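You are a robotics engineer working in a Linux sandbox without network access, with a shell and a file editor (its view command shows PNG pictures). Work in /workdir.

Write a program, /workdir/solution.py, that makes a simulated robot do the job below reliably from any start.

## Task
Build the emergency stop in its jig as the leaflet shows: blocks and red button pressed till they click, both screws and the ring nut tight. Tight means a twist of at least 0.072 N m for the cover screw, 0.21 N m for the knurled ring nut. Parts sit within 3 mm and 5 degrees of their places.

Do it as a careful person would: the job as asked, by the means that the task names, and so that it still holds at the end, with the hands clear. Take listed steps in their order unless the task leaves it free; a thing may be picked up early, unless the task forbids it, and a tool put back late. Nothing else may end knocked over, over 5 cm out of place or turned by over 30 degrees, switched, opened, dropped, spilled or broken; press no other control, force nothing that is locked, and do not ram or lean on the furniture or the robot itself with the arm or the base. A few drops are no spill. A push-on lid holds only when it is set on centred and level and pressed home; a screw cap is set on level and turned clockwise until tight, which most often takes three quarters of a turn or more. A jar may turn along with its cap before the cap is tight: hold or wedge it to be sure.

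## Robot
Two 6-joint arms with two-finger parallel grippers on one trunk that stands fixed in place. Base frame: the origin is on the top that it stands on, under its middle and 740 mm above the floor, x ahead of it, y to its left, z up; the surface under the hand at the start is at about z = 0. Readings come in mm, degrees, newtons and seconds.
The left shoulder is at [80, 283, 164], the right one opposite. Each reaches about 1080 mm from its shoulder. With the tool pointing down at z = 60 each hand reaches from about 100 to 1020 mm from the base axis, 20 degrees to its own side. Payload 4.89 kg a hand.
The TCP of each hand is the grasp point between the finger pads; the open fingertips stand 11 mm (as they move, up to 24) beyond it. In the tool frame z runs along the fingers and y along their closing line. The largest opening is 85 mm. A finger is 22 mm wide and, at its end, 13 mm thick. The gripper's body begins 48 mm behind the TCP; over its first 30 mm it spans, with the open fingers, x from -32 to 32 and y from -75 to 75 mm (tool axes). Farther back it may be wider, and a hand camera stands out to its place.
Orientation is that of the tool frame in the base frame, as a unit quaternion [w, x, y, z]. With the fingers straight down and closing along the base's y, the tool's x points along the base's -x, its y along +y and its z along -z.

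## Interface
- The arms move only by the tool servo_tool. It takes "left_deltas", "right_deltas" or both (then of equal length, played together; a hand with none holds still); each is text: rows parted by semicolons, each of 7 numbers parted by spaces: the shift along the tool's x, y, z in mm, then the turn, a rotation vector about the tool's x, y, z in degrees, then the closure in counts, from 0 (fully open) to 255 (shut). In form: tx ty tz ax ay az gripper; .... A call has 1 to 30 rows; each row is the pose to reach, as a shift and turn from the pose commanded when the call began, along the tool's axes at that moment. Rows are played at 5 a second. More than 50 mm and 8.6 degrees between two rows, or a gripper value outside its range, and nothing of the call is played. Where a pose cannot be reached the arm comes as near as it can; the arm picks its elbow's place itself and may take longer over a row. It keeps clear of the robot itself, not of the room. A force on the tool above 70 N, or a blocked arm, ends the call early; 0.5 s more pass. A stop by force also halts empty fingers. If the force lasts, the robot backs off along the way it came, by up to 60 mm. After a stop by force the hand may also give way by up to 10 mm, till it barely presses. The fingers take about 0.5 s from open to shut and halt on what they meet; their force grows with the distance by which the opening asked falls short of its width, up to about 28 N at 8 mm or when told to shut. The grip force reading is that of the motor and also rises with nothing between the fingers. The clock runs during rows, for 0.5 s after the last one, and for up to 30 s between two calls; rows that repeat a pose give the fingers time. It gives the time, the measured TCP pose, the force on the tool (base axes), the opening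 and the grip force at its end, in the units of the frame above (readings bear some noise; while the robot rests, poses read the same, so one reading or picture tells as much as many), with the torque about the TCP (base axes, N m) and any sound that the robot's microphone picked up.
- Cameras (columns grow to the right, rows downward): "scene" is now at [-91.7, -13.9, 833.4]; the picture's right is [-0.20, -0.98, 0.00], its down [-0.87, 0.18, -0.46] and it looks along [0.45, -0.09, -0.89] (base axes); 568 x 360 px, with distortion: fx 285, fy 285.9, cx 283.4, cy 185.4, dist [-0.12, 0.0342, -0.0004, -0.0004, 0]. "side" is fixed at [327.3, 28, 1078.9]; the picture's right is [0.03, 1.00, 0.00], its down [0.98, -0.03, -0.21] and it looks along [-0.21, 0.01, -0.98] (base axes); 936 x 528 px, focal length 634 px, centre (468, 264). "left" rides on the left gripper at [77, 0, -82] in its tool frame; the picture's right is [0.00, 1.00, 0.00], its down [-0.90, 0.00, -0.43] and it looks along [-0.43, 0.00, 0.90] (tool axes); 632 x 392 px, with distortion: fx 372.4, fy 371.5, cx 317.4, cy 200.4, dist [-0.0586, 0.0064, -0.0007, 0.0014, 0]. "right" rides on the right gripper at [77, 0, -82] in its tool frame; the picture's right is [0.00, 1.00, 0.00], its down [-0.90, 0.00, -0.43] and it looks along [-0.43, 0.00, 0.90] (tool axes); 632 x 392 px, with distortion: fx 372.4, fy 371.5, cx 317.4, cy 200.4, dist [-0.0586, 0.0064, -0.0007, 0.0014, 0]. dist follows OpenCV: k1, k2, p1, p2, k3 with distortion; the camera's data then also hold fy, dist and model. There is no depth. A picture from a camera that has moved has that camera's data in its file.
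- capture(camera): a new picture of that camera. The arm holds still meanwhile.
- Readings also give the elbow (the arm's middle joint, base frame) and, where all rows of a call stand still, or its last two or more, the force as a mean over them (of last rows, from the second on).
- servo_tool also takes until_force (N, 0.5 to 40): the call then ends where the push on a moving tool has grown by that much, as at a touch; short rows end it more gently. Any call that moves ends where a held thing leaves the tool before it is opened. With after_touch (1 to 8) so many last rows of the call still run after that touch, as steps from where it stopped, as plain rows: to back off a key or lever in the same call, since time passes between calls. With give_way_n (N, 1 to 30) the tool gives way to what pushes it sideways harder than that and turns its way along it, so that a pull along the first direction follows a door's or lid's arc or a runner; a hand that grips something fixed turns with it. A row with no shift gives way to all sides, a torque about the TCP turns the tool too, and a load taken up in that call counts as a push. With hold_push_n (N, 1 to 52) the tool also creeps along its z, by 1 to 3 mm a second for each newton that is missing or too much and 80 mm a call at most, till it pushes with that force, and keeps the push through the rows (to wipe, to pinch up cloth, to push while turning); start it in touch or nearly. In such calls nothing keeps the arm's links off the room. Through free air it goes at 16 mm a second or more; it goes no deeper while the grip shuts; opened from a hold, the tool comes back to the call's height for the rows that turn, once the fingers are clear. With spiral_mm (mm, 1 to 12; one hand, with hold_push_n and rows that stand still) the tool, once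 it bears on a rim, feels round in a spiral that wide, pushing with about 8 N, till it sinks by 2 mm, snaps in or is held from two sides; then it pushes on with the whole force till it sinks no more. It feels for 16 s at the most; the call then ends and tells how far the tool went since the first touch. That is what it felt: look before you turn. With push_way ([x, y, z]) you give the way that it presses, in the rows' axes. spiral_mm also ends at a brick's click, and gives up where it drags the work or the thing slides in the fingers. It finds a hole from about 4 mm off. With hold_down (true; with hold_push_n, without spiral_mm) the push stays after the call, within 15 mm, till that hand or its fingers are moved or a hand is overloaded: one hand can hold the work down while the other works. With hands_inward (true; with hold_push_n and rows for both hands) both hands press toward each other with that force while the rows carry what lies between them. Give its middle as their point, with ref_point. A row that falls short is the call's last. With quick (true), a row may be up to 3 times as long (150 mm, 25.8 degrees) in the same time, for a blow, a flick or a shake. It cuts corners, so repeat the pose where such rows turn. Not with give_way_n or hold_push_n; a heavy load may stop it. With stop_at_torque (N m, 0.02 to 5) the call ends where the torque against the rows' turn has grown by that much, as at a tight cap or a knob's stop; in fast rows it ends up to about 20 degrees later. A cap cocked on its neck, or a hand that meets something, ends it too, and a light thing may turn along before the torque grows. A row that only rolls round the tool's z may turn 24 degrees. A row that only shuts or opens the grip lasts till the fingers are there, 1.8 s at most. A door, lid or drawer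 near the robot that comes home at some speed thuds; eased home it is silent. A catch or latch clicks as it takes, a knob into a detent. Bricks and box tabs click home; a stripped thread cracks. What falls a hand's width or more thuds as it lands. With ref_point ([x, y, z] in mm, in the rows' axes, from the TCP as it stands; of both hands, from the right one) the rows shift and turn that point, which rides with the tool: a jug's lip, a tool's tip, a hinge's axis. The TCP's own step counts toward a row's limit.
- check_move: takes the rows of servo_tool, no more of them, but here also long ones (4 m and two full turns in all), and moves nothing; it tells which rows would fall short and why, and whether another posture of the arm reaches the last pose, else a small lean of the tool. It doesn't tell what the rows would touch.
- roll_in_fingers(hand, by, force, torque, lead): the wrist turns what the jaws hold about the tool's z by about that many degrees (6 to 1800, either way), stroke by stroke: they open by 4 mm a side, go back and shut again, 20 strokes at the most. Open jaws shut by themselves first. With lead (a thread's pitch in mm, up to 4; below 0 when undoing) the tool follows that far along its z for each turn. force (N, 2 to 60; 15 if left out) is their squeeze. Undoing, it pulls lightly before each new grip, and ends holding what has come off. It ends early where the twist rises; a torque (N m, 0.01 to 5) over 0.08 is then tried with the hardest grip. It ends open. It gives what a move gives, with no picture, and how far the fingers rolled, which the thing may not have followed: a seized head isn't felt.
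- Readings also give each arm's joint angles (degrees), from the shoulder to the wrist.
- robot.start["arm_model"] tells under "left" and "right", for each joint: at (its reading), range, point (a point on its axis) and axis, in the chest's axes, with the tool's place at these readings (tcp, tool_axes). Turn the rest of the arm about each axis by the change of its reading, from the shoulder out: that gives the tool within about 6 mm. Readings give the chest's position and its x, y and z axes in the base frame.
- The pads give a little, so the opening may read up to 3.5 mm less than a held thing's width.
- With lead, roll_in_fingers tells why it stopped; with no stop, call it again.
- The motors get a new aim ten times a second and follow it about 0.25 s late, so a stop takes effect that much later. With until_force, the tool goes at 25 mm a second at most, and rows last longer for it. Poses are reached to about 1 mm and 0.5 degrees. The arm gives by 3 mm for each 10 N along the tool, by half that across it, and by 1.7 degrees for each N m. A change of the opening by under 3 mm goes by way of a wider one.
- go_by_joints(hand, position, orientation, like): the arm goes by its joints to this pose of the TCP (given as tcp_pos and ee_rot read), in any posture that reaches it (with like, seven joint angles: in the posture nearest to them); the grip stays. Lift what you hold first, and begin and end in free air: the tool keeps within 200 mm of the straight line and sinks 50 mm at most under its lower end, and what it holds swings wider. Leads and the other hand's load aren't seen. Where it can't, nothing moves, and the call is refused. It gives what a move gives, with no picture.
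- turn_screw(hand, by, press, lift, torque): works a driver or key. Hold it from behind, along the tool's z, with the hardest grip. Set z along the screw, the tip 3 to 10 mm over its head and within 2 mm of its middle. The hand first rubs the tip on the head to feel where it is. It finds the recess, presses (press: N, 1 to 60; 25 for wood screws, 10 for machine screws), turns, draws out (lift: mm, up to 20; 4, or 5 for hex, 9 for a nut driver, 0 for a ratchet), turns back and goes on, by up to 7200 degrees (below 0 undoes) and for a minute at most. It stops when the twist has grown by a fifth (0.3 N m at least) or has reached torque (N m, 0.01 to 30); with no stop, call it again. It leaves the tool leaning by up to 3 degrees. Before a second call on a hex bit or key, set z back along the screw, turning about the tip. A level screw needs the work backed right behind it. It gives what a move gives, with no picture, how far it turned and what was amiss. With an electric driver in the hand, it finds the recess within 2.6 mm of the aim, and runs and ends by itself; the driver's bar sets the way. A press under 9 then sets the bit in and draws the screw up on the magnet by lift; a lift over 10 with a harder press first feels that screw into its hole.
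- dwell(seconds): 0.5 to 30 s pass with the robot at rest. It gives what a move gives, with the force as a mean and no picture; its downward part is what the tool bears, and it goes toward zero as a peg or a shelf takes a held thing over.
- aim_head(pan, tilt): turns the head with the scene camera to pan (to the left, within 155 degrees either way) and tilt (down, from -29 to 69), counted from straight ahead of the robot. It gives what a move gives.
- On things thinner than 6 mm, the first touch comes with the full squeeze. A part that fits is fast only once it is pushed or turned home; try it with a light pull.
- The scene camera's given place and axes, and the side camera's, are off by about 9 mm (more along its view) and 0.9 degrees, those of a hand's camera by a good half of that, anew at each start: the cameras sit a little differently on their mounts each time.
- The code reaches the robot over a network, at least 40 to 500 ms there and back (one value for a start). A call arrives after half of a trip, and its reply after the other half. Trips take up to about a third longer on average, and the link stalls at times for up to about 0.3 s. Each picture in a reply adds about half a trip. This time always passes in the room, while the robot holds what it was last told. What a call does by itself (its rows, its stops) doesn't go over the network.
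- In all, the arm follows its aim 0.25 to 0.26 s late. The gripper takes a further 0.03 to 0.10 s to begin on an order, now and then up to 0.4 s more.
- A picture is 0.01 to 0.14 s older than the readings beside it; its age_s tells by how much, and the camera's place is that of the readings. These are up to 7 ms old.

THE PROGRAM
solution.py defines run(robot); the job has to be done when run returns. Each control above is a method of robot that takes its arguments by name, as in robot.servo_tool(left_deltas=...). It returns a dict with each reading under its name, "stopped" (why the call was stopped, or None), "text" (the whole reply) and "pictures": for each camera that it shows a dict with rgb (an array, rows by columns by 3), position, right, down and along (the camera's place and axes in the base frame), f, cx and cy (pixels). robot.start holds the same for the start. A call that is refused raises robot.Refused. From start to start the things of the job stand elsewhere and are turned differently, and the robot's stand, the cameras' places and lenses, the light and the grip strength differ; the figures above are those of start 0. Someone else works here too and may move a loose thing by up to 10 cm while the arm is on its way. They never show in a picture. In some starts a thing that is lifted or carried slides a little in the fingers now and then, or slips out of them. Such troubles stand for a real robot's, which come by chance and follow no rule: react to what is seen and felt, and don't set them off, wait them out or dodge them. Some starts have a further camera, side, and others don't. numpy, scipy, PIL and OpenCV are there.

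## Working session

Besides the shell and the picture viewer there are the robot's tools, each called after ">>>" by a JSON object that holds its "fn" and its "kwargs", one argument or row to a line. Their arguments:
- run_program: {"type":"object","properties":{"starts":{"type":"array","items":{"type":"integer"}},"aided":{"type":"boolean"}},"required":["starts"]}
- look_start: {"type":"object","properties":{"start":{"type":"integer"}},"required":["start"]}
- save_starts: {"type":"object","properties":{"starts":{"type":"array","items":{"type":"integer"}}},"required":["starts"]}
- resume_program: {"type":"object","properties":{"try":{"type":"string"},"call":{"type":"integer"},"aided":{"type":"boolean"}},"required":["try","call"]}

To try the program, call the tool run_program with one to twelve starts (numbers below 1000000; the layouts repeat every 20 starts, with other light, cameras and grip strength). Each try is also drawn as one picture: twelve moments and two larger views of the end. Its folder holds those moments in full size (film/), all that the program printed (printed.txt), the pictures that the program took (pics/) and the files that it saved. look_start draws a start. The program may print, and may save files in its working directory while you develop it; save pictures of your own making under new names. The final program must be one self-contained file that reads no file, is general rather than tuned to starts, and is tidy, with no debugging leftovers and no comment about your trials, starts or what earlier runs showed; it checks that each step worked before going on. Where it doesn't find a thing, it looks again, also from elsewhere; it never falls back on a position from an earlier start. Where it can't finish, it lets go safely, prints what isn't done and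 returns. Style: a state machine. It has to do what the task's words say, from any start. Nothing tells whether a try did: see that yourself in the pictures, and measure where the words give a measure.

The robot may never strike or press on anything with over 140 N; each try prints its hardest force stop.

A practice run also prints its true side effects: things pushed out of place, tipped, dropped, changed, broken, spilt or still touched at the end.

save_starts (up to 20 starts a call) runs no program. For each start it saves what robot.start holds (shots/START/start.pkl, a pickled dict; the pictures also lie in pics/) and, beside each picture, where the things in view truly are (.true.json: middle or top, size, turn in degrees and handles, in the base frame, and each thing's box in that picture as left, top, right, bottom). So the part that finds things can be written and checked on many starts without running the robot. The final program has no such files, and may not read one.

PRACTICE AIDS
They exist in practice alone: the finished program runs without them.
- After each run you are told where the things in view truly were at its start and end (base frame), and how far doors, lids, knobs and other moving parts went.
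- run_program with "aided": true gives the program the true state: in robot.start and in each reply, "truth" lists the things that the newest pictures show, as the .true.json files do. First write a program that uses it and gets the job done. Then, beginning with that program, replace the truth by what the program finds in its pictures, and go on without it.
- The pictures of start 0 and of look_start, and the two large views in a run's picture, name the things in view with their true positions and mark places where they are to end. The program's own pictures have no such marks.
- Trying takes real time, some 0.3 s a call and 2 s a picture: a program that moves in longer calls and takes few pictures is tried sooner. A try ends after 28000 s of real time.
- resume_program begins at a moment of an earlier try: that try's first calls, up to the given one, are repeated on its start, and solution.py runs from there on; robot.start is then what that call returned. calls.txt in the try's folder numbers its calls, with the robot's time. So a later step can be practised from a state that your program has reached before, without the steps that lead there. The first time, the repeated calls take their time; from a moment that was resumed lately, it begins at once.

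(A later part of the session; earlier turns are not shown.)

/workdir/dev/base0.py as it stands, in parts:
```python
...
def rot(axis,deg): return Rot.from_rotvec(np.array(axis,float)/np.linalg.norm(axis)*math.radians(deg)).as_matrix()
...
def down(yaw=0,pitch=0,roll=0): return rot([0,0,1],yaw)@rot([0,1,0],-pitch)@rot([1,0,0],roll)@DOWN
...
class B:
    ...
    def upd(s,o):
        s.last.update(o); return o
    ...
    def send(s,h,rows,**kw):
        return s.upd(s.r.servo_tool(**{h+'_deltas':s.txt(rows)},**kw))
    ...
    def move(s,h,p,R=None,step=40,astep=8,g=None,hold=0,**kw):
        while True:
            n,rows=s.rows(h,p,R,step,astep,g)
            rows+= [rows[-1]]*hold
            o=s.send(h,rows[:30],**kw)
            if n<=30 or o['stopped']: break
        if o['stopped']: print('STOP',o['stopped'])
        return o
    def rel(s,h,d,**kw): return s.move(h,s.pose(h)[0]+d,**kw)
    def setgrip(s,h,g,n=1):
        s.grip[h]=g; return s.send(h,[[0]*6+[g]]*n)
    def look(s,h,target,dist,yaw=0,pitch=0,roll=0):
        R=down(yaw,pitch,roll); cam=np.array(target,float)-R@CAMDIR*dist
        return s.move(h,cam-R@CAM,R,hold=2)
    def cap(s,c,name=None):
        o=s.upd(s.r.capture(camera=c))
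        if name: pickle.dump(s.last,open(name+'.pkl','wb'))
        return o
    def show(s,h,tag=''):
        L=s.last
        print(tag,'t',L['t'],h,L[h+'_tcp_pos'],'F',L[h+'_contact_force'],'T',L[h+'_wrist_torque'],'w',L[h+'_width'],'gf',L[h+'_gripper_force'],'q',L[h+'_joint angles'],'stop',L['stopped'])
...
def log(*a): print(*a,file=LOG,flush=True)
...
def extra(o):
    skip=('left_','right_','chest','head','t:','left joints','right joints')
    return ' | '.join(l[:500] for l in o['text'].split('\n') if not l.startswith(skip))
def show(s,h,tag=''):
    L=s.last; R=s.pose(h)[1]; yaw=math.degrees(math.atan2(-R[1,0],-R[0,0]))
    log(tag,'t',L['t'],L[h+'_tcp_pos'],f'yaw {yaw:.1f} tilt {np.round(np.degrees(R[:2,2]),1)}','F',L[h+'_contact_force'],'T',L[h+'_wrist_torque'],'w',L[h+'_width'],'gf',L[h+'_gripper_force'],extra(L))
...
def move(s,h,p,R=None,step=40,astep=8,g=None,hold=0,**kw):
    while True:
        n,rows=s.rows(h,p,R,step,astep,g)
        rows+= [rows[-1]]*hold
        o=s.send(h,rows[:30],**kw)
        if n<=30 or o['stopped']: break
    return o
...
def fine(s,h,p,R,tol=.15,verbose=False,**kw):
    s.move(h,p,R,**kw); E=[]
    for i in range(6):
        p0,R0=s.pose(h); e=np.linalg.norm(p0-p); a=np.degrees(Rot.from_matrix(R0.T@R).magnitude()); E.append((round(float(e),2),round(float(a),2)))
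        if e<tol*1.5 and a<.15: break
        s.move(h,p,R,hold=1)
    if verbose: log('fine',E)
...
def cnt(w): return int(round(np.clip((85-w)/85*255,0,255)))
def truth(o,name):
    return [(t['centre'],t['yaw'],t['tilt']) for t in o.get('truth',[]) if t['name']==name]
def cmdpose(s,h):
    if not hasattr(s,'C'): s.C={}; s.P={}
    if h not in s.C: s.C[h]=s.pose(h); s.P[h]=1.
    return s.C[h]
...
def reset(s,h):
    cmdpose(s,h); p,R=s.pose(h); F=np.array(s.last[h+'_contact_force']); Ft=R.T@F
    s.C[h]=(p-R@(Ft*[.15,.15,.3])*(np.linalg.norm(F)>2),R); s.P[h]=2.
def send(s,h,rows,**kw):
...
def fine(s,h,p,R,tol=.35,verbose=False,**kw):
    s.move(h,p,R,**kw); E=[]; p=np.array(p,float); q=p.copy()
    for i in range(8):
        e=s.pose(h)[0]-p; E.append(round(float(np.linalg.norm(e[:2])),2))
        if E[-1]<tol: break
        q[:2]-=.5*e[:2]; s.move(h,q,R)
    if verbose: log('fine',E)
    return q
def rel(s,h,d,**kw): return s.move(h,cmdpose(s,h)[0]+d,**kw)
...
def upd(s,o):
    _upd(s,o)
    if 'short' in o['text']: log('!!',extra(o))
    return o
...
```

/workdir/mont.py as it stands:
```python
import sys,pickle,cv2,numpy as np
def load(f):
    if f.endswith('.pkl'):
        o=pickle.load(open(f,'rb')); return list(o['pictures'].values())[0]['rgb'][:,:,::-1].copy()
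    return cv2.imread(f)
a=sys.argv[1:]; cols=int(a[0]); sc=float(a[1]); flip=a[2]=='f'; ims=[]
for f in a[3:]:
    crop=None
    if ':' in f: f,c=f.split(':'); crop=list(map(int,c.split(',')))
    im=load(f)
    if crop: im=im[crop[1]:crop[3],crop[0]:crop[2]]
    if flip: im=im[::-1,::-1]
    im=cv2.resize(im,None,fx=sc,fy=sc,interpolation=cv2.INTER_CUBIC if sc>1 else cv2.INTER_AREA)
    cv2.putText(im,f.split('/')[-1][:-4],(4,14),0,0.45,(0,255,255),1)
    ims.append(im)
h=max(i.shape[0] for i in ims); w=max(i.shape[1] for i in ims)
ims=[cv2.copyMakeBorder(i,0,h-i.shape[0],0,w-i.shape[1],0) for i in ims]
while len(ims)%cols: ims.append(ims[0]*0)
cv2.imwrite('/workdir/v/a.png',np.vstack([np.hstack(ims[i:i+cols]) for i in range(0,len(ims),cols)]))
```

View /workdir/v/a.png

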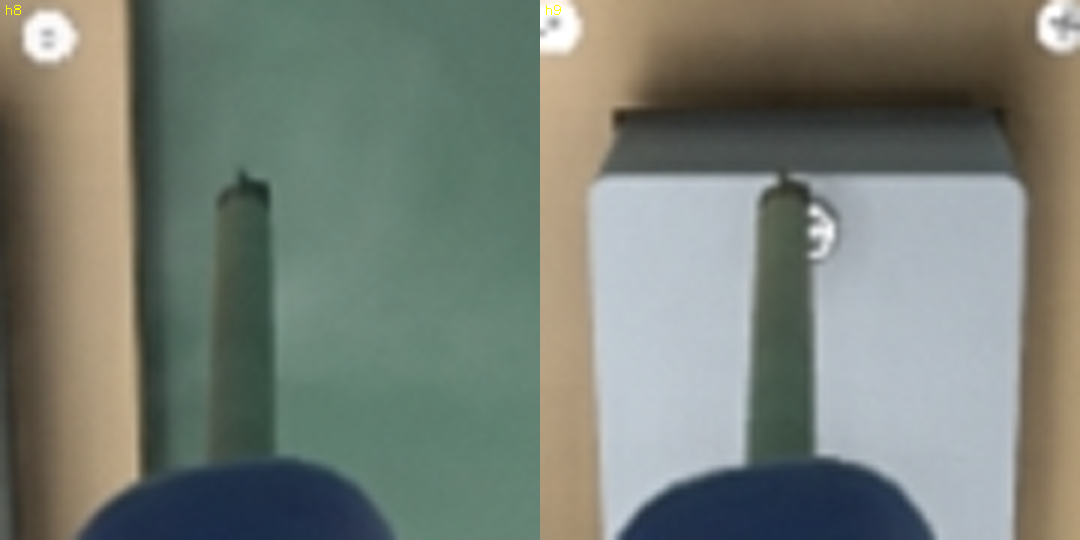

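```bash
cd /workdir && cat > dev/x1.py <<'EOF'
def drv(o): return [(t['centre'],t['yaw'],t['tilt'],t.get('handles')) for t in o.get('truth',[]) if 'driver' in t['name']]
def run(robot):
    b=B(robot); h='right'; g='left'; b.grip[g]=255; b.grip[h]=0
    b.fine(g,[133,84,258],down(-90)); b.show(g); log(drv(b.cap(g,'k0')))
    b.look(h,[130,99,80],170,yaw=180,pitch=30); b.show(h); b.cap(h,'k1')
    b.move(h,[330,-100,300],down(90))
EOF
cat dev/base0.py dev/x1.py > solution.py
```

```text
(no output)
```

>>> {"fn": "resume_program", "kwargs": {
  "try": "018_start6",
  "call": 308,
  "aided": true
}}

```text
start 6: the program ran to its end; ended at 489 s after 5 calls; force stops 0; side effects: sb driver is still touched; picture: runs/019_start6/film.png
truly, at the start (base frame, mm): switch cover middle [268.0, 245.0, 25.0], turned 172.0 degrees; legend ring middle [158.0, -165.0, 44.0], turned -90.0 degrees; contact block middle [226.0, 78.0, 21.0], turned -53.0 degrees; contact block middle [278.0, 158.0, 21.0], turned 64.0 degrees; terminal block middle [302.0, -1.0, 20.0], turned -77.0 degrees; knurled ring nut middle [157.0, -239.0, 36.0], turned 103.0 degrees; mushroom button middle [95.0, -245.0, 38.0], turned 90.0 degrees; leaflet middle [514.0, 145.0, 133.0], turned -77.0 degrees; cross screwdriver middle [253.0, -224.0, 15.0], turned -110.0 degrees; switch case middle [130.0, 49.0, 20.0], turned -90.0 degrees
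truly, at the end (base frame, mm): switch cover middle [130.0, 50.0, 55.0], turned -90.0 degrees; legend ring middle [158.0, -165.0, 44.0], turned -90.0 degrees; cover screw middle [130.0, 99.0, 46.0], turned 92.0 degrees; cover screw middle [90.0, -190.0, 27.0], turned 90.0 degrees; knurled ring nut middle [157.0, -239.0, 36.0], turned 103.0 degrees; mushroom button middle [95.0, -245.0, 38.0], turned 90.0 degrees; cross screwdriver middle [133.0, 86.0, 176.0], turned 102.0 degrees; switch case middle [130.0, 49.0, 20.0], turned -90.0 degrees; leaflet middle [514.0, 145.0, 133.0], turned -77.0 degrees
```

```bash
cd /workdir && cat runs/019_start6/log.txt | cut -c1-400; python3 mont.py 2 3 n runs/019_start6/k0.pkl:220,40,420,240 runs/019_start6/k1.pkl:200,80,400,330; tail -2 runs/019_start6/calls.txt
```

```text
 t 480.2 [133.1, 84.2, 257.3] yaw -89.9 tilt [0.1 0.1] F [-0.3, -0.1, -1.4] T [0.01, 0.02, 0.03] w 33.5 gf 30.9 
[([133.0, 86.0, 176.0], 103.0, 91, [[133.0, 85.0, 232.0]])]
 t 485.2 [167.2, 90.6, 147.9] yaw -175.9 tilt [-30.4   6.6] F [12.4, -38.6, 12.6] T [4.46, 1.3, -0.45] w 85.1 gf 0.0 
312 485.5 s capture
313 488.7 s servo_tool
```

View /workdir/v/a.png

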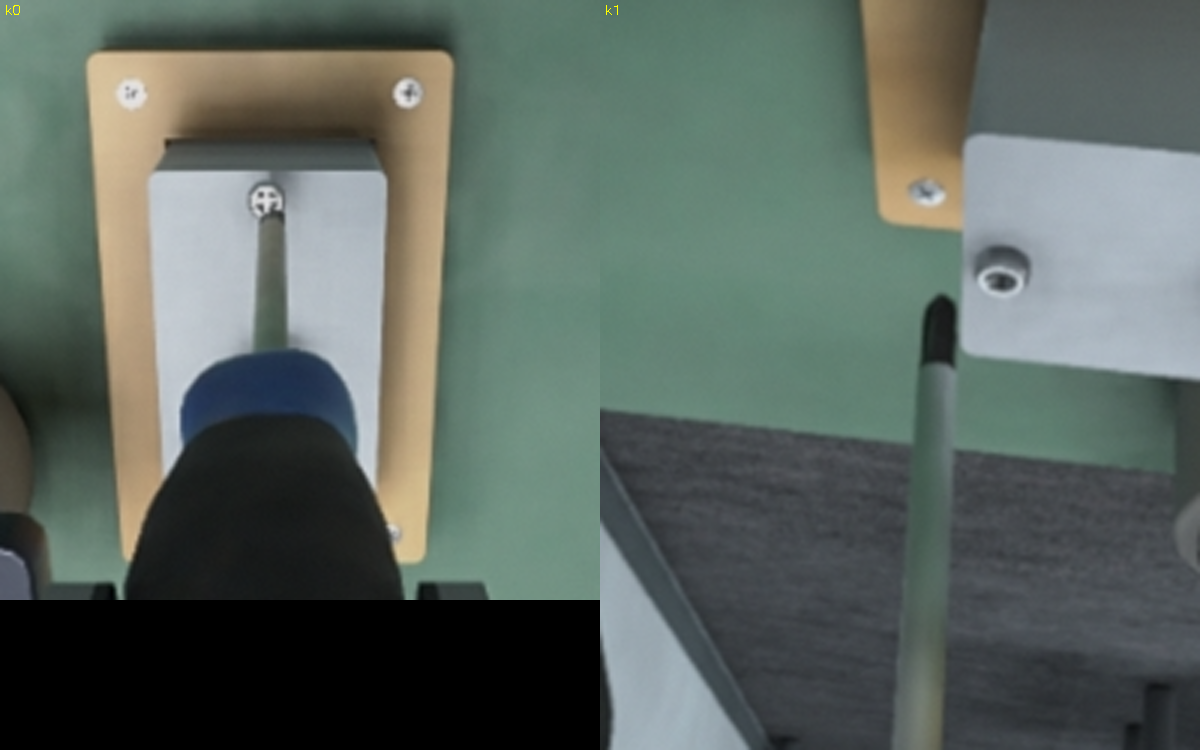

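```bash
cd /workdir && tail -6 runs/019_start6/calls.txt; cat > dev/x1.py <<'EOF'
def drv(o): return [(t['centre'],t['yaw'],t['tilt']) for t in o.get('truth',[]) if 'driver' in t['name']]
def run(robot):
    b=B(robot); h='right'; g='left'; b.grip[g]=255; b.grip[h]=0
    b.fine(g,[132.3,84.5,257],down(-90))
    for i,tq in enumerate((.05,.08,.12,.16)):
        o=b.upd(robot.turn_screw(hand=g,by=360,press=10,lift=4,torque=tq)); reset(b,g); b.show(g,f'turn {tq}'); log({k:v for k,v in o.items() if not k.startswith(('left','right','truth','text','pict','chest'))})
        o=b.cap(g,f'k{i}'); b.cap('scene');log(drv(o),truth(o,'cover screw'),truth(b.last,'cover screw'))
EOF
cat dev/base0.py dev/x1.py > solution.py
```

```text
308 479.3 s capture
309 480.2 s servo_tool
310 480.4 s capture
311 485.2 s servo_tool
312 485.5 s capture
313 488.7 s servo_tool
```

>>> {"fn": "resume_program", "kwargs": {
  "try": "019_start6",
  "call": 310,
  "aided": true
}}

```text
start 6: the program ran to its end; ended at 656 s after 21 calls; force stops 0; side effects: sb driver is still touched; picture: runs/020_start6/film.png
truly, at the start (base frame, mm): switch cover middle [268.0, 245.0, 25.0], turned 172.0 degrees; legend ring middle [158.0, -165.0, 44.0], turned -90.0 degrees; contact block middle [226.0, 78.0, 21.0], turned -53.0 degrees; contact block middle [278.0, 158.0, 21.0], turned 64.0 degrees; terminal block middle [302.0, -1.0, 20.0], turned -77.0 degrees; knurled ring nut middle [157.0, -239.0, 36.0], turned 103.0 degrees; mushroom button middle [95.0, -245.0, 38.0], turned 90.0 degrees; leaflet middle [514.0, 145.0, 133.0], turned -77.0 degrees; cross screwdriver middle [253.0, -224.0, 15.0], turned -110.0 degrees; switch case middle [130.0, 49.0, 20.0], turned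 -90.0 degrees
truly, at the end (base frame, mm): switch cover middle [130.0, 49.0, 55.0], turned -90.0 degrees; legend ring middle [158.0, -165.0, 44.0], turned -90.0 degrees; cover screw middle [130.0, 99.0, 46.0], turned 87.0 degrees; knurled ring nut middle [157.0, -239.0, 36.0], turned 103.0 degrees; mushroom button middle [95.0, -245.0, 38.0], turned 90.0 degrees; cross screwdriver middle [130.0, 98.0, 155.0], turned 45.0 degrees; switch case middle [130.0, 48.0, 20.0], turned -90.0 degrees; leaflet middle [514.0, 145.0, 133.0], turned -77.0 degrees
```

```bash
cd /workdir && cat runs/020_start6/log.txt | cut -c1-900; python3 mont.py 4 2 n runs/020_start6/k{0,1,2,3}.pkl:220,40,420,240; tail -2 runs/020_start6/calls.txt
```

```text
turn 0.05 t 517.6 [124.5, 95.3, 248.4] yaw -101.0 tilt [ 1.  -4.8] F [-0.4, 0.0, 0.4] T [0.04, 0.03, -0.03] w 33.5 gf 30.8 turned: 67.0 | stopped: the twist has grown
{'stopped': 'the twist has grown', 't': 517.6, 'head pan, tilt': [8.9, 69.6], 'turned': 67.0}
[([127.0, 92.0, 167.0], -49.0, 89)] [([130.0, 99.0, 46.0], 87.0, 0)] [([130.0, 99.0, 46.0], 87.0, 0)]
turn 0.08 t 581.0 [125.3, 97.0, 247.6] yaw 8.1 tilt [5.5 2.2] F [0.2, 0.3, 0.5] T [-0.06, -0.02, -0.01] w 33.5 gf 29.9 turned: 0.0 | stopped: the bit has found no recess
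{'stopped': 'the bit has found no recess', 't': 581.0, 'head pan, tilt': [8.9, 69.6], 'turned': 0.0}
[([127.0, 99.0, 166.0], 64.0, 89)] [([130.0, 99.0, 46.0], 87.0, 0)] [([130.0, 99.0, 46.0], 87.0, 0)]
turn 0.12 t 644.5 [128.1, 97.8, 244.7] yaw -52.3 tilt [ 4.3 -3.8] F [-0.1, -0.5, -1.2] T [0.01, 0.0, 0.01] w 32.8 gf 29.1 turned: 0.0 | stopped: the bit has found no recess
{'stopped': 'the bit has found no recess', 't': 644.5, 'head pan, tilt': [8.9, 69.6], 'turned': 0.0}
[([130.0, 98.0, 163.0], 52.0, 90)] [([130.0, 98.0, 46.0], 87.0, 0), ([90.0, -190.0, 27.0], 90.0, 0)] [([130.0, 98.0, 46.0], 87.0, 0), ([90.0, -190.0, 27.0], 90.0, 0)]
turn 0.16 t 655.6 [128.1, 98.1, 236.7] yaw -75.1 tilt [ 2.4 -5. ] F [-0.1, -0.4, -1.7] T [0.02, 0.0, -0.02] w 32.8 gf 29.0 turned: 0.0 | stopped: the bit has slid off the head
{'stopped': 'the bit has slid off the head', 't': 655.6, 'head pan, tilt': [8.9, 69.6], 'turned': 0.0}
[([130.0, 98.0, 155.0], 45.0, 91)] [([130.0, 99.0, 46.0], 87.0, 0)] [([130.0, 99.0, 46.0], 87.0, 0)]
330 655.7 s capture
331 656.1 s capture
```

View /workdir/v/a.png

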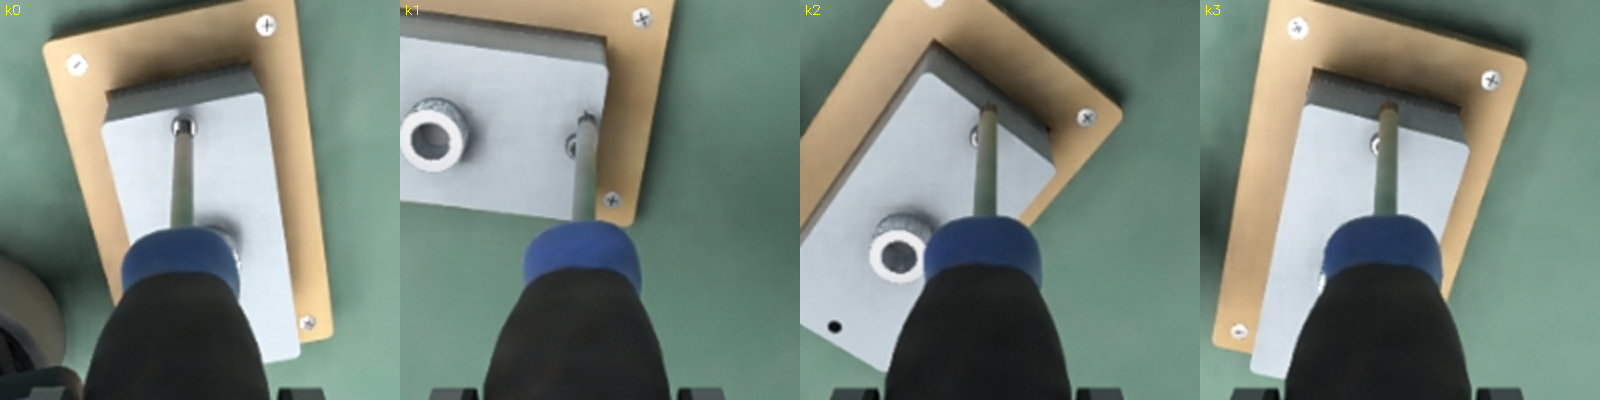

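```bash
cd /workdir && cat > dev/x1.py <<'EOF'
def drv(o): return [(t['centre'],t['yaw'],t['tilt']) for t in o.get('truth',[]) if 'driver' in t['name']]
def run(robot):
    b=B(robot); h='right'; g='left'; b.grip[g]=255; b.grip[h]=0
    tip=np.array([14.5,-2.3,182]); S=np.array([130,99,68.])
    def RR(yaw):
        R=down(yaw); a=R@tip/np.linalg.norm(tip); ax=np.cross(a,[0,0,-1]); return rot(ax,math.degrees(math.asin(np.linalg.norm(ax))))@R
    R=RR(-90); b.fine(g,S+[0,0,6]-R@tip,R); b.show(g); b.cap(g,'k0')
    b.move(g,S+[0,0,-8]-R@tip,R,step=1,until_force=3); b.show(g,'touch'); b.cap(g,'k1')
    p=cmdpose(b,g)[0]+[0,0,-3]
    b.move(g,p,R); b.show(g,'press')
    for i in range(1,41):
        R=RR(-90-4*i); b.move(g,p,R); T=[b.last[g+'_wrist_torque'][2]]
        for k in range(5): o=b.upd(robot.dwell(seconds=.5)); T.append(o[g+'_wrist_torque'][2])
        if i%4==0: b.cap(g,f'm{i//4}')
        log(i*4,b.last[g+'_tcp_pos'],round(np.mean(T),3),o[g+'_contact_force'],o[g+'_wrist_torque'],o[g+'_width'],[t[1] for t in truth(o,'cover screw')],[t[1] for t in truth(o,'switch cover')],drv(o),extra(o))
        if abs(np.mean(T))>.25: break
EOF
cat dev/base0.py dev/x1.py > solution.py
```

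```text
(no output)
```

>>> {"fn": "resume_program", "kwargs": {
  "try": "019_start6",
  "call": 310,
  "aided": true
}}

```text
start 6: the program ran to its end; ended at 557 s after 68 calls; force stops 0; side effects: sb driver is still touched; picture: runs/021_start6/film.png
truly, at the start (base frame, mm): switch cover middle [268.0, 245.0, 25.0], turned 172.0 degrees; legend ring middle [158.0, -165.0, 44.0], turned -90.0 degrees; contact block middle [226.0, 78.0, 21.0], turned -53.0 degrees; contact block middle [278.0, 158.0, 21.0], turned 64.0 degrees; terminal block middle [302.0, -1.0, 20.0], turned -77.0 degrees; knurled ring nut middle [157.0, -239.0, 36.0], turned 103.0 degrees; mushroom button middle [95.0, -245.0, 38.0], turned 90.0 degrees; leaflet middle [514.0, 145.0, 133.0], turned -77.0 degrees; cross screwdriver middle [253.0, -224.0, 15.0], turned -110.0 degrees; switch case middle [130.0, 49.0, 20.0], turned -90.0 degrees
truly, at the end (base frame, mm): switch cover middle [129.0, 50.0, 55.0], turned -90.0 degrees; legend ring middle [158.0, -165.0, 44.0], turned -90.0 degrees; cover screw middle [130.0, 99.0, 46.0], turned 60.0 degrees; knurled ring nut middle [157.0, -239.0, 36.0], turned 103.0 degrees; mushroom button middle [95.0, -245.0, 38.0], turned 90.0 degrees; cross screwdriver middle [128.0, 96.0, 167.0], turned -132.0 degrees; switch case middle [130.0, 49.0, 20.0], turned -91.0 degrees; leaflet middle [514.0, 145.0, 133.0], turned -77.0 degrees
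```

```bash
cd /workdir && cat runs/021_start6/log.txt | cut -c1-300; python3 mont.py 4 2 n $(ls runs/021_start6/{k,m}?.pkl | sed 's/$/:220,40,420,240/'); tail -2 runs/021_start6/calls.txt
```

```text
 t 482.4 [130.1, 99.0, 256.0] yaw -89.9 tilt [ 0.7 -4.4] F [-0.2, -0.1, 0.8] T [-0.01, 0.01, -0.04] w 33.5 gf 30.9 
touch t 485.4 [129.6, 99.4, 248.9] yaw -89.9 tilt [ 0.7 -4.5] F [-0.7, -0.1, 0.4] T [-0.01, 0.04, 0.01] w 32.7 gf 28.0 stopped in row 10 (left hand): the force on the tool changed by as much as was asked; the commanded pose now lies on the row's line, as far along as the tool got
press t 486.6 [129.0, 98.9, 249.1] yaw -90.0 tilt [ 0.9 -4.5] F [-0.2, -0.3, 7.9] T [0.11, -0.09, 0.01] w 32.7 gf 28.6 
4 [129.4, 99.5, 248.8] 0.02 [0.0, 0.4, 8.6] [0.06, 0.08, 0.02] 32.7 [92.0] [-90.0] [([129.0, 95.0, 167.0], -91.0, 87)] 
8 [129.7, 98.3, 248.6] 0.038 [-1.0, 0.0, 7.4] [0.09, 0.11, 0.06] 32.7 [92.0] [-90.0] [([129.0, 95.0, 167.0], -96.0, 87)] 
12 [129.4, 98.3, 248.6] 0.083 [-0.6, 0.4, 8.0] [0.07, 0.1, 0.06] 32.7 [87.0] [-90.0] [([129.0, 95.0, 167.0], -99.0, 87)] 
16 [129.4, 98.8, 248.6] 0.103 [-0.4, 0.0, 8.0] [0.0, 0.1, 0.12] 32.7 [84.0] [-90.0] [([129.0, 95.0, 167.0], -103.0, 87)] 
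20 [129.4, 98.3, 248.8] 0.143 [-1.7, 1.0, 7.6] [0.14, 0.23, 0.12] 32.7 [80.0] [-90.0] [([128.0, 95.0, 167.0], -108.0, 87)] 
24 [129.5, 98.8, 248.5] 0.167 [-1.2, 0.1, 7.6] [0.04, 0.07, 0.16] 32.7 [76.0] [-90.0] [([128.0, 95.0, 167.0], -112.0, 87)] 
28 [129.4, 98.7, 248.5] 0.19 [-1.0, 1.1, 7.5] [0.12, 0.09, 0.16] 32.7 [72.0] [-90.0] [([128.0, 95.0, 167.0], -116.0, 87)] 
32 [129.6, 99.3, 248.6] 0.198 [0.5, -0.8, 6.8] [-0.05, 0.06, 0.15] 32.7 [68.0] [-90.0] [([128.0, 96.0, 167.0], -119.0, 87)] 
36 [129.4, 99.0, 248.5] 0.222 [-0.8, 0.2, 8.0] [0.1, 0.07, 0.2] 32.5 [64.0] [-90.0] [([128.0, 96.0, 167.0], -124.0, 87)] 
40 [129.9, 98.7, 248.8] 0.253 [-0.9, 0.9, 8.5] [0.07, 0.1, 0.25] 32.5 [60.0] [-90.0] [([128.0, 96.0, 167.0], -132.0, 87)] 
377 555.7 s dwell
378 556.9 s dwell
```

View /workdir/v/a.png

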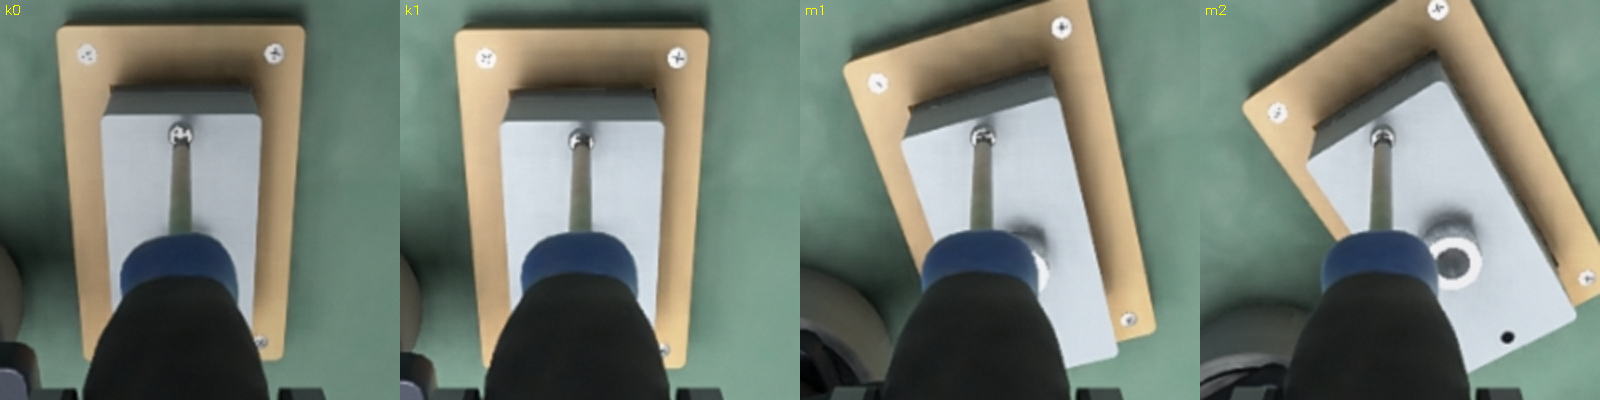

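```bash
cd /workdir && cat > dev/x1.py <<'EOF'
def run(robot):
    b=B(robot); h='right'; b.grip[h]=cnt(16)
    b.move(h,[130.1,99.2,92],down(90)); b.fine(h,[130.1,99.2,89.0],down(150),verbose=True); b.show(h)
    b.setgrip(h,255,3); b.show(h,'grip')
    for tq in (.04,.05,.06,.07,.08,.09,.10,.11,.12,.13,.14,.16):
        o=b.send(h,[[0,0,0,0,0,i*.7,255] for i in range(1,21)],stop_at_torque=tq); b.show(h,f'{tq}')
        log('   ',[t[1] for t in truth(o,'cover screw')],[t[1] for t in truth(o,'switch cover')])
EOF
cat dev/base0.py dev/x1.py > solution.py
```

```text
(no output)
```

>>> {"fn": "resume_program", "kwargs": {
  "try": "012_start6",
  "call": 234,
  "aided": true
}}

```text
start 6: the program ran to its end; ended at 440 s after 22 calls; force stops 0; side effects: sb screw1 is still touched; picture: runs/022_start6/film.png
truly, at the start (base frame, mm): switch cover middle [268.0, 245.0, 25.0], turned 172.0 degrees; legend ring middle [158.0, -165.0, 44.0], turned -90.0 degrees; contact block middle [226.0, 78.0, 21.0], turned -53.0 degrees; contact block middle [278.0, 158.0, 21.0], turned 64.0 degrees; terminal block middle [302.0, -1.0, 20.0], turned -77.0 degrees; knurled ring nut middle [157.0, -239.0, 36.0], turned 103.0 degrees; mushroom button middle [95.0, -245.0, 38.0], turned 90.0 degrees; leaflet middle [514.0, 145.0, 133.0], turned -77.0 degrees; cross screwdriver middle [253.0, -224.0, 15.0], turned -110.0 degrees; switch case middle [130.0, 49.0, 20.0], turned -90.0 degrees
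truly, at the end (base frame, mm): switch cover middle [130.0, 49.0, 55.0], turned -90.0 degrees; legend ring middle [158.0, -165.0, 44.0], turned -90.0 degrees; cover screw middle [130.0, 99.0, 46.0], turned 70.0 degrees; knurled ring nut middle [157.0, -239.0, 36.0], turned 103.0 degrees; mushroom button middle [95.0, -245.0, 38.0], turned 90.0 degrees; switch case middle [130.0, 48.0, 20.0], turned -90.0 degrees; cross screwdriver middle [253.0, -224.0, 15.0], turned -110.0 degrees; leaflet middle [514.0, 145.0, 133.0], turned -77.0 degrees
```

```bash
cd /workdir && cat runs/022_start6/log.txt | cut -c1-330; tail -2 runs/022_start6/calls.txt
```

```text
fine [0.58, 0.86, 0.5, 0.51, 0.51, 0.51, 0.51, 0.1]
 t 397.1 [130.1, 99.1, 89.3] yaw 150.0 tilt [ 0.1 -0. ] F [-0.1, 0.8, -0.4] T [0.02, -0.02, 0.0] w 16.2 gf 0.1 
grip t 398.6 [129.9, 99.3, 89.1] yaw 150.0 tilt [ 0.1 -0. ] F [0.1, -1.7, 0.0] T [0.01, -0.02, 0.02] w 8.7 gf 31.2 
0.04 t 399.9 [129.9, 99.3, 89.1] yaw 149.3 tilt [ 0.1 -0. ] F [0.2, 0.2, 0.4] T [-0.01, 0.03, 0.01] w 8.7 gf 31.1 stopped in row 3 (right hand): the torque grew by the amount asked; the commanded pose is now the measured one
    [91.0] [-90.0]
0.05 t 401.2 [129.9, 99.3, 89.1] yaw 148.0 tilt [ 0.1 -0. ] F [0.6, -0.1, -0.4] T [0.0, -0.03, 0.01] w 8.7 gf 31.4 stopped in row 3 (right hand): the torque grew by the amount asked; the commanded pose is now the measured one
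    [90.0] [-91.0]
0.06 t 406.2 [130.0, 99.4, 89.1] yaw 139.8 tilt [ 0.1 -0.1] F [0.2, 0.5, -1.2] T [-0.01, 0.02, -0.03] w 8.7 gf 30.7 stopped in row 14 (right hand): the torque grew by the amount asked; the commanded pose is now the measured one
    [81.0] [-91.0]
0.07 t 407.4 [130.0, 99.5, 89.1] yaw 139.0 tilt [ 0.1 -0.1] F [0.0, 0.5, 1.0] T [0.04, 0.02, -0.02] w 8.7 gf 30.2 stopped in row 3 (right hand): the torque grew by the amount asked; the commanded pose is now the measured one
    [81.0] [-91.0]
0.08 t 408.6 [130.0, 99.5, 89.1] yaw 138.4 tilt [ 0.1 -0.1] F [-0.1, 0.3, -0.3] T [-0.02, 0.0, -0.02] w 8.7 gf 31.5 stopped in row 3 (right hand): the torque grew by the amount asked; the commanded pose is now the measured one
    [81.0] [-91.0]
0.09 t 409.9 [130.0, 99.5, 89.1] yaw 137.3 tilt [ 0.1 -0. ] F [0.0, -1.3, 0.4] T [0.02, -0.04, -0.01] w 8.7 gf 30.4 stopped in row 3 (right hand): the torque grew by the amount asked; the commanded pose is now the measured one
    [80.0] [-91.0]
0.1 t 414.0 [130.0, 99.6, 89.1] yaw 132.1 tilt [ 0.1 -0. ] F [0.5, -0.6, 0.1] T [-0.01, -0.02, 0.0] w 8.7 gf 30.3 stopped in row 9 (right hand): the torque grew by the amount asked; the commanded pose is now the measured one
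    [77.0] [-91.0]
0.11 t 419.5 [130.2, 100.0, 89.2] yaw 118.4 tilt [ 0.  -0.2] F [-0.8, -0.8, 0.2] T [-0.03, 0.0, 0.05] w 8.7 gf 31.0 
    [74.0] [-91.0]
0.12 t 424.2 [130.4, 100.1, 89.2] yaw 104.3 tilt [ 0.  -0.2] F [0.1, -0.1, 0.6] T [0.03, -0.02, 0.02] w 8.7 gf 30.3 
    [74.0] [-90.0]
0.13 t 430.1 [130.2, 100.0, 89.0] yaw 90.3 tilt [0.3 0. ] F [0.8, -1.0, 0.4] T [-0.04, -0.03, 0.03] w 8.7 gf 30.5 
    [72.0] [-90.0]
0.14 t 434.8 [130.4, 99.6, 88.9] yaw 76.5 tilt [ 0.1 -0.1] F [1.1, -0.1, 0.1] T [0.03, -0.01, 0.07] w 8.7 gf 31.2 
    [71.0] [-90.0]
0.16 t 439.5 [130.7, 99.4, 88.9] yaw 62.4 tilt [ 0.2 -0. ] F [-0.8, -0.6, -0.6] T [0.05, -0.01, 0.04] w 8.7 gf 30.9 
    [70.0] [-90.0]
255 434.8 s servo_tool
256 439.5 s servo_tool
```

```bash
cd /workdir && cat > dev/x1.py <<'EOF'
def T(o,n): return [(t['centre'],t['yaw'],t['tilt']) for t in o.get('truth',[]) if n in t['name']]
def run(robot):
    b=B(robot); h='right'; b.grip[h]=255
    b.setgrip(h,cnt(20),2); b.move(h,[130,99,150],down(90),g=cnt(72))
    b.move(h,[158,-165,110],down(90)); b.cap(h,'r0')
    b.fine(h,[158,-165,61],down(90),verbose=True); b.show(h); b.cap(h,'r1')
    b.setgrip(h,255,3); b.show(h,'grip'); log(T(b.cap(h,'r2'),'ring'))
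    b.rel(h,[0,0,55],step=15); b.show(h); log(T(b.cap(h,'r3'),'legend'))
    b.fine(h,[130,49.5,108],down(90),step=25); b.show(h); log(T(b.cap(h,'r4'),'legend'),T(b.last,'cover'))
    b.move(h,[130,49.5,80],down(90),step=2,until_force=3); b.show(h); log(T(b.cap(h,'r5'),'legend'))
    b.setgrip(h,cnt(64),3); b.rel(h,[0,0,50]); log(T(b.cap(h,'r6'),'legend'))
    b.move(h,[200,-150,130],down(90),g=cnt(48)); b.move(h,[157,-239,110],down(90)); b.show(h); log(T(b.cap(h,'n0'),'nut'))
    b.fine(h,[157,-239,55],down(90)); b.show(h); b.cap(h,'n1')
    b.setgrip(h,255,3); b.show(h,'grip'); log(T(b.cap(h,'n2'),'nut'))
    b.rel(h,[0,0,60],step=15); b.show(h); log(T(b.cap(h,'n3'),'nut'))
    b.fine(h,[130,49.5,112],down(90),step=25); b.show(h); log(T(b.cap(h,'n4'),'nut'))
    b.move(h,[130,49.5,92],down(90),step=1,until_force=3); b.show(h); log(T(b.cap(h,'n5'),'nut'))
EOF
cat dev/base0.py dev/x1.py > solution.py
```

```text
(no output)
```

>>> {"fn": "resume_program", "kwargs": {
  "try": "022_start6",
  "call": 256,
  "aided": true
}}

```text
start 6: the program ran to its end; ended at 498 s after 55 calls; force stops 0; side effects: sb cover is still touched; picture: runs/023_start6/film.png
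truly, at the start (base frame, mm): switch cover middle [268.0, 245.0, 25.0], turned 172.0 degrees; legend ring middle [158.0, -165.0, 44.0], turned -90.0 degrees; contact block middle [226.0, 78.0, 21.0], turned -53.0 degrees; contact block middle [278.0, 158.0, 21.0], turned 64.0 degrees; terminal block middle [302.0, -1.0, 20.0], turned -77.0 degrees; knurled ring nut middle [157.0, -239.0, 36.0], turned 103.0 degrees; mushroom button middle [95.0, -245.0, 38.0], turned 90.0 degrees; leaflet middle [514.0, 145.0, 133.0], turned -77.0 degrees; cross screwdriver middle [253.0, -224.0, 15.0], turned -110.0 degrees; switch case middle [130.0, 49.0, 20.0], turned -90.0 degrees
truly, at the end (base frame, mm): switch cover middle [130.0, 50.0, 55.0], turned -90.0 degrees; legend ring middle [131.0, 50.0, 66.0], turned -90.0 degrees; knurled ring nut middle [157.0, -239.0, 36.0], turned 103.0 degrees; mushroom button middle [95.0, -245.0, 38.0], turned 90.0 degrees; switch case middle [130.0, 49.0, 20.0], turned -90.0 degrees; cross screwdriver middle [253.0, -224.0, 15.0], turned -110.0 degrees; leaflet middle [514.0, 145.0, 133.0], turned -77.0 degrees
```

```bash
cd /workdir && cat runs/023_start6/log.txt | cut -c1-330; tail -2 runs/023_start6/calls.txt;  python3 mont.py 4 .75 n runs/023_start6/r[013456].pkl runs/023_start6/n?.pkl
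```

```text
fine [0.36, 0.36, 0.61, 1.06, 0.54, 0.54, 0.61, 0.85]
 t 452.9 [158.4, -165.0, 61.8] yaw 89.9 tilt [ 0.5 -0.2] F [-0.3, -0.2, -0.4] T [0.01, 0.01, 0.0] w 71.9 gf 0.0 
grip t 454.9 [158.3, -165.0, 61.8] yaw 89.8 tilt [-0.  -0.3] F [-0.4, 1.2, -0.3] T [-0.02, -0.04, 0.02] w 54.0 gf 30.5 
[([158.0, -165.0, 44.0], -90.0, 1), ([157.0, -239.0, 36.0], 103.0, 0)]
 t 456.7 [158.9, -165.2, 115.8] yaw 89.8 tilt [ 0.2 -0.1] F [-0.4, -0.3, -0.9] T [-0.01, -0.01, -0.03] w 54.0 gf 30.8 
[([159.0, -165.0, 98.0], -90.0, 1)]
 t 466.9 [129.1, 49.1, 107.6] yaw 89.9 tilt [-0.2  0.1] F [0.1, -0.5, -0.4] T [0.04, 0.01, -0.02] w 54.0 gf 31.5 
[([129.0, 49.0, 90.0], -90.0, 1)] [([130.0, 50.0, 55.0], -91.0, 0)]
 t 470.7 [130.3, 49.7, 84.4] yaw 89.9 tilt [-0.1  0.1] F [0.0, -0.3, 1.7] T [-0.02, -0.03, -0.03] w 54.0 gf 30.7 stopped in row 14 (right hand): the force on the tool changed by as much as was asked; the commanded pose now lies on the row's line, as far along as the tool got
[([130.0, 50.0, 67.0], -90.0, 1)]
[([131.0, 50.0, 66.0], -90.0, 0)]
 t 477.2 [158.4, -237.8, 110.7] yaw 90.0 tilt [-0.2  0. ] F [0.2, -0.6, 0.3] T [-0.02, -0.01, 0.01] w 48.1 gf 0.1 
[([157.0, -239.0, 36.0], 103.0, 0)]
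!! right hand out of reach, approached as far as the arm can: row 2 (row 2: the arm would meet the robot's body; short by 14.0 mm and 0.0 degrees)
!! right hand out of reach, approached as far as the arm can: row 1 (row 1: the arm would meet the robot's body; short by 4.0 mm and 0.0 degrees)
!! right hand out of reach, approached as far as the arm can: row 1 (row 1: the arm would meet the robot's body; short by 4.0 mm and 0.0 degrees)
!! right hand out of reach, approached as far as the arm can: row 1 (row 1: the arm would meet the robot's body; short by 3.0 mm and 0.0 degrees)
 t 485.9 [156.4, -238.8, 67.8] yaw 90.0 tilt [-0.2 -0.1] F [0.6, -0.4, 0.1] T [0.0, 0.0, -0.01] w 48.1 gf 0.1 
grip t 487.9 [156.4, -238.8, 67.8] yaw 90.0 tilt [-0.2 -0.1] F [-0.4, 0.0, 0.0] T [0.0, -0.03, -0.02] w 0.0 gf 25.1 
[([157.0, -239.0, 36.0], 103.0, 0)]
 t 489.9 [156.1, -239.0, 128.0] yaw 90.0 tilt [-0.2  0. ] F [-0.3, 0.2, 0.0] T [0.02, 0.03, 0.0] w 0.0 gf 24.9 
[([157.0, -239.0, 36.0], 103.0, 0)]
 t 494.2 [130.1, 49.8, 114.9] yaw 90.0 tilt [-0.2 -0.1] F [0.4, 0.9, -0.4] T [0.02, 0.01, -0.05] w 0.0 gf 24.6 
[([157.0, -239.0, 36.0], 103.0, 0)]
 t 497.9 [130.0, 49.6, 103.9] yaw 90.0 tilt [0.3 0. ] F [0.6, 0.2, 0.1] T [-0.04, -0.02, -0.03] w 0.0 gf 25.5 stopped in row 14 (right hand): the force on the tool changed by as much as was asked; the commanded pose now lies on the row's line, as far along as the tool got
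[([157.0, -239.0, 36.0], 103.0, 0)]
310 497.9 s servo_tool
311 498.2 s capture
```

View /workdir/v/a.png

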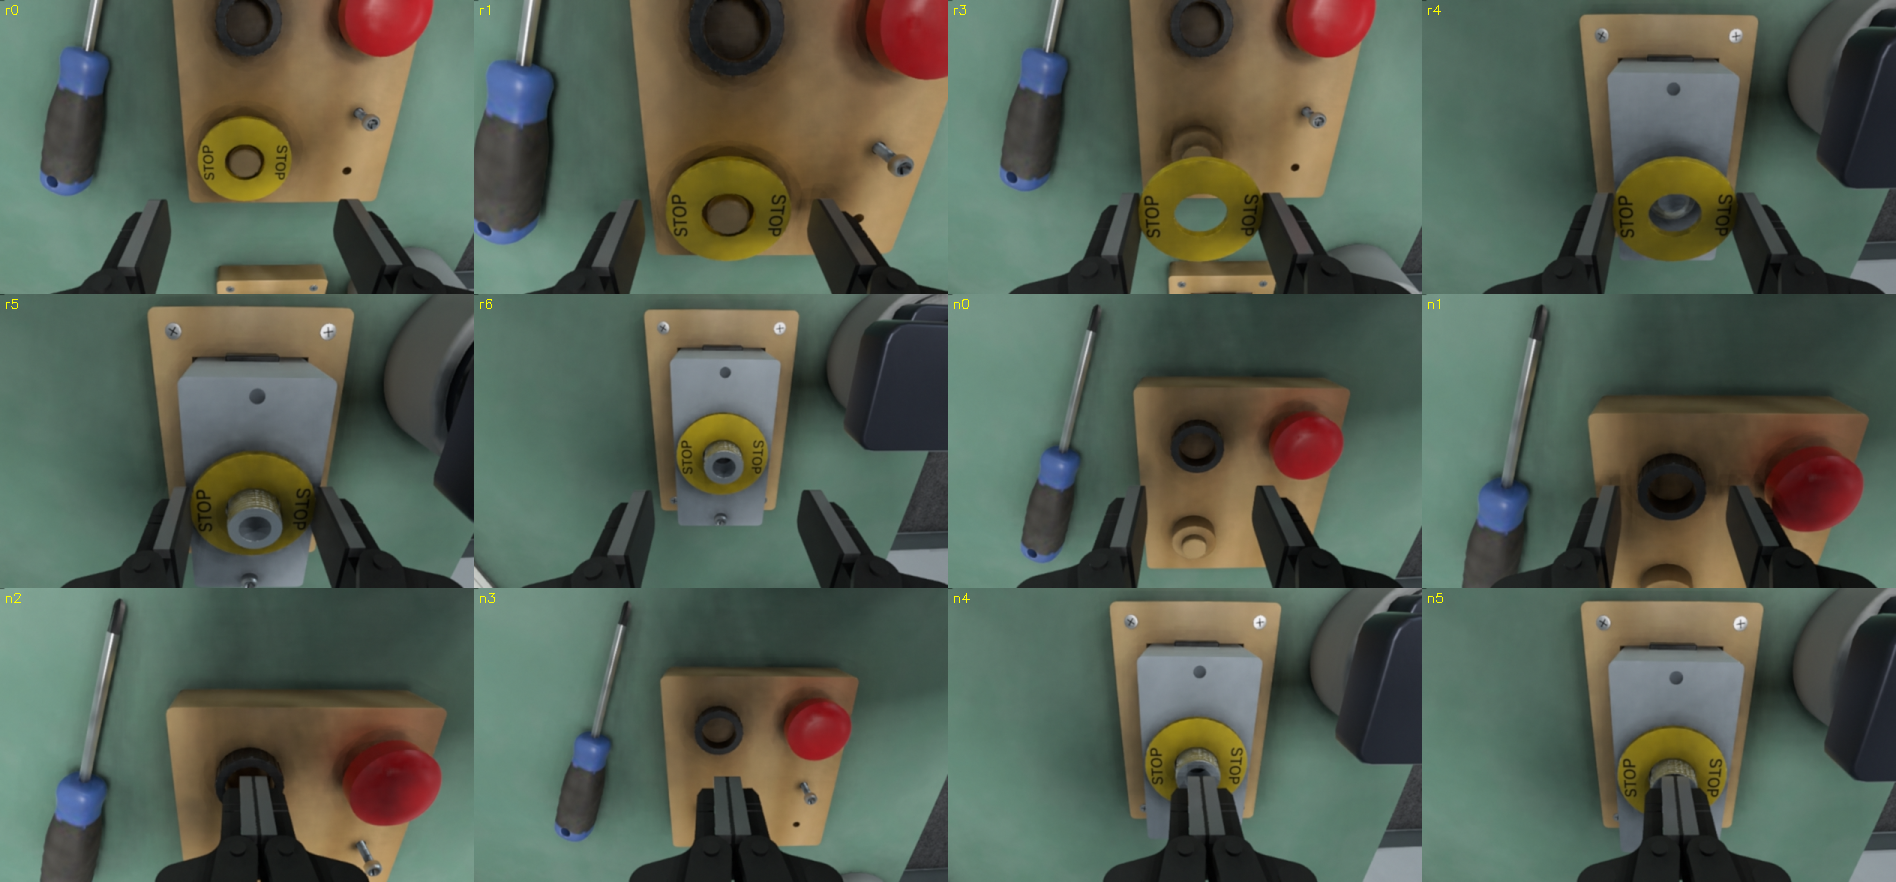

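```bash
cd /workdir && cat > dev/x1.py <<'EOF'
def T(o,n): return [(t['centre'],t['yaw'],t['tilt']) for t in o.get('truth',[]) if n in t['name']]
def run(robot):
    b=B(robot); h='right'; b.grip[h]=255
    b.move(h,[130,49,200],down(90)); b.move(h,[350,-150,400],down(45)); b.move(h,[400,-450,450],down(0)); b.move(h,[300,-690,450],down(-50)); b.show(h)
    h='left'; b.grip[h]=cnt(48)
    b.move(h,[260,150,300],down(-90)); b.move(h,[200,-150,200],down(-90)); b.move(h,[157,-239,110],down(-90)); b.show(h); log(T(b.cap(h,'n0'),'nut'))
    b.fine(h,[157,-239,55.5],down(-90)); b.show(h); b.cap(h,'n1')
    b.setgrip(h,255,3); b.show(h,'grip'); log(T(b.cap(h,'n2'),'nut'))
    b.rel(h,[0,0,60],step=15); b.show(h); log(T(b.cap(h,'n3'),'nut'))
    b.fine(h,[130,49.5,112],down(-90),step=25); b.show(h); log(T(b.cap(h,'n4'),'nut'))
    b.move(h,[130,49.5,92],down(-90),step=1,until_force=3); b.show(h); log(T(b.cap(h,'n5'),'nut'))
    for i in range(5):
        o=b.upd(robot.roll_in_fingers(hand=h,by=360,force=15,torque=.3,lead=1.5)); reset(b,h); b.show(h,'roll'); o=b.cap(h,f'o{i}'); log(T(o,'nut'),T(o,'legend'),T(o,'cover'))
        if 'twist' in b.last['text']: break
EOF
cat dev/base0.py dev/x1.py > solution.py
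```

```text
(no output)
```

>>> {"fn": "resume_program", "kwargs": {
  "try": "023_start6",
  "call": 311,
  "aided": true
}}

```text
start 6: the program ran to its end; ended at 569 s after 44 calls; force stops 0; side effects: none; picture: runs/024_start6/film.png
truly, at the start (base frame, mm): switch cover middle [268.0, 245.0, 25.0], turned 172.0 degrees; legend ring middle [158.0, -165.0, 44.0], turned -90.0 degrees; contact block middle [226.0, 78.0, 21.0], turned -53.0 degrees; contact block middle [278.0, 158.0, 21.0], turned 64.0 degrees; terminal block middle [302.0, -1.0, 20.0], turned -77.0 degrees; knurled ring nut middle [157.0, -239.0, 36.0], turned 103.0 degrees; mushroom button middle [95.0, -245.0, 38.0], turned 90.0 degrees; leaflet middle [514.0, 145.0, 133.0], turned -77.0 degrees; cross screwdriver middle [253.0, -224.0, 15.0], turned -110.0 degrees; switch case middle [130.0, 49.0, 20.0], turned -90.0 degrees
truly, at the end (base frame, mm): switch cover middle [130.0, 49.0, 55.0], turned -90.0 degrees; legend ring middle [130.0, 50.0, 66.0], turned -90.0 degrees; cover screw middle [130.0, 99.0, 46.0], turned 70.0 degrees; knurled ring nut middle [157.0, -239.0, 36.0], turned 103.0 degrees; mushroom button middle [95.0, -245.0, 38.0], turned 90.0 degrees; switch case middle [130.0, 48.0, 20.0], turned -90.0 degrees; cross screwdriver middle [253.0, -224.0, 15.0], turned -110.0 degrees; leaflet middle [514.0, 145.0, 133.0], turned -77.0 degrees
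```

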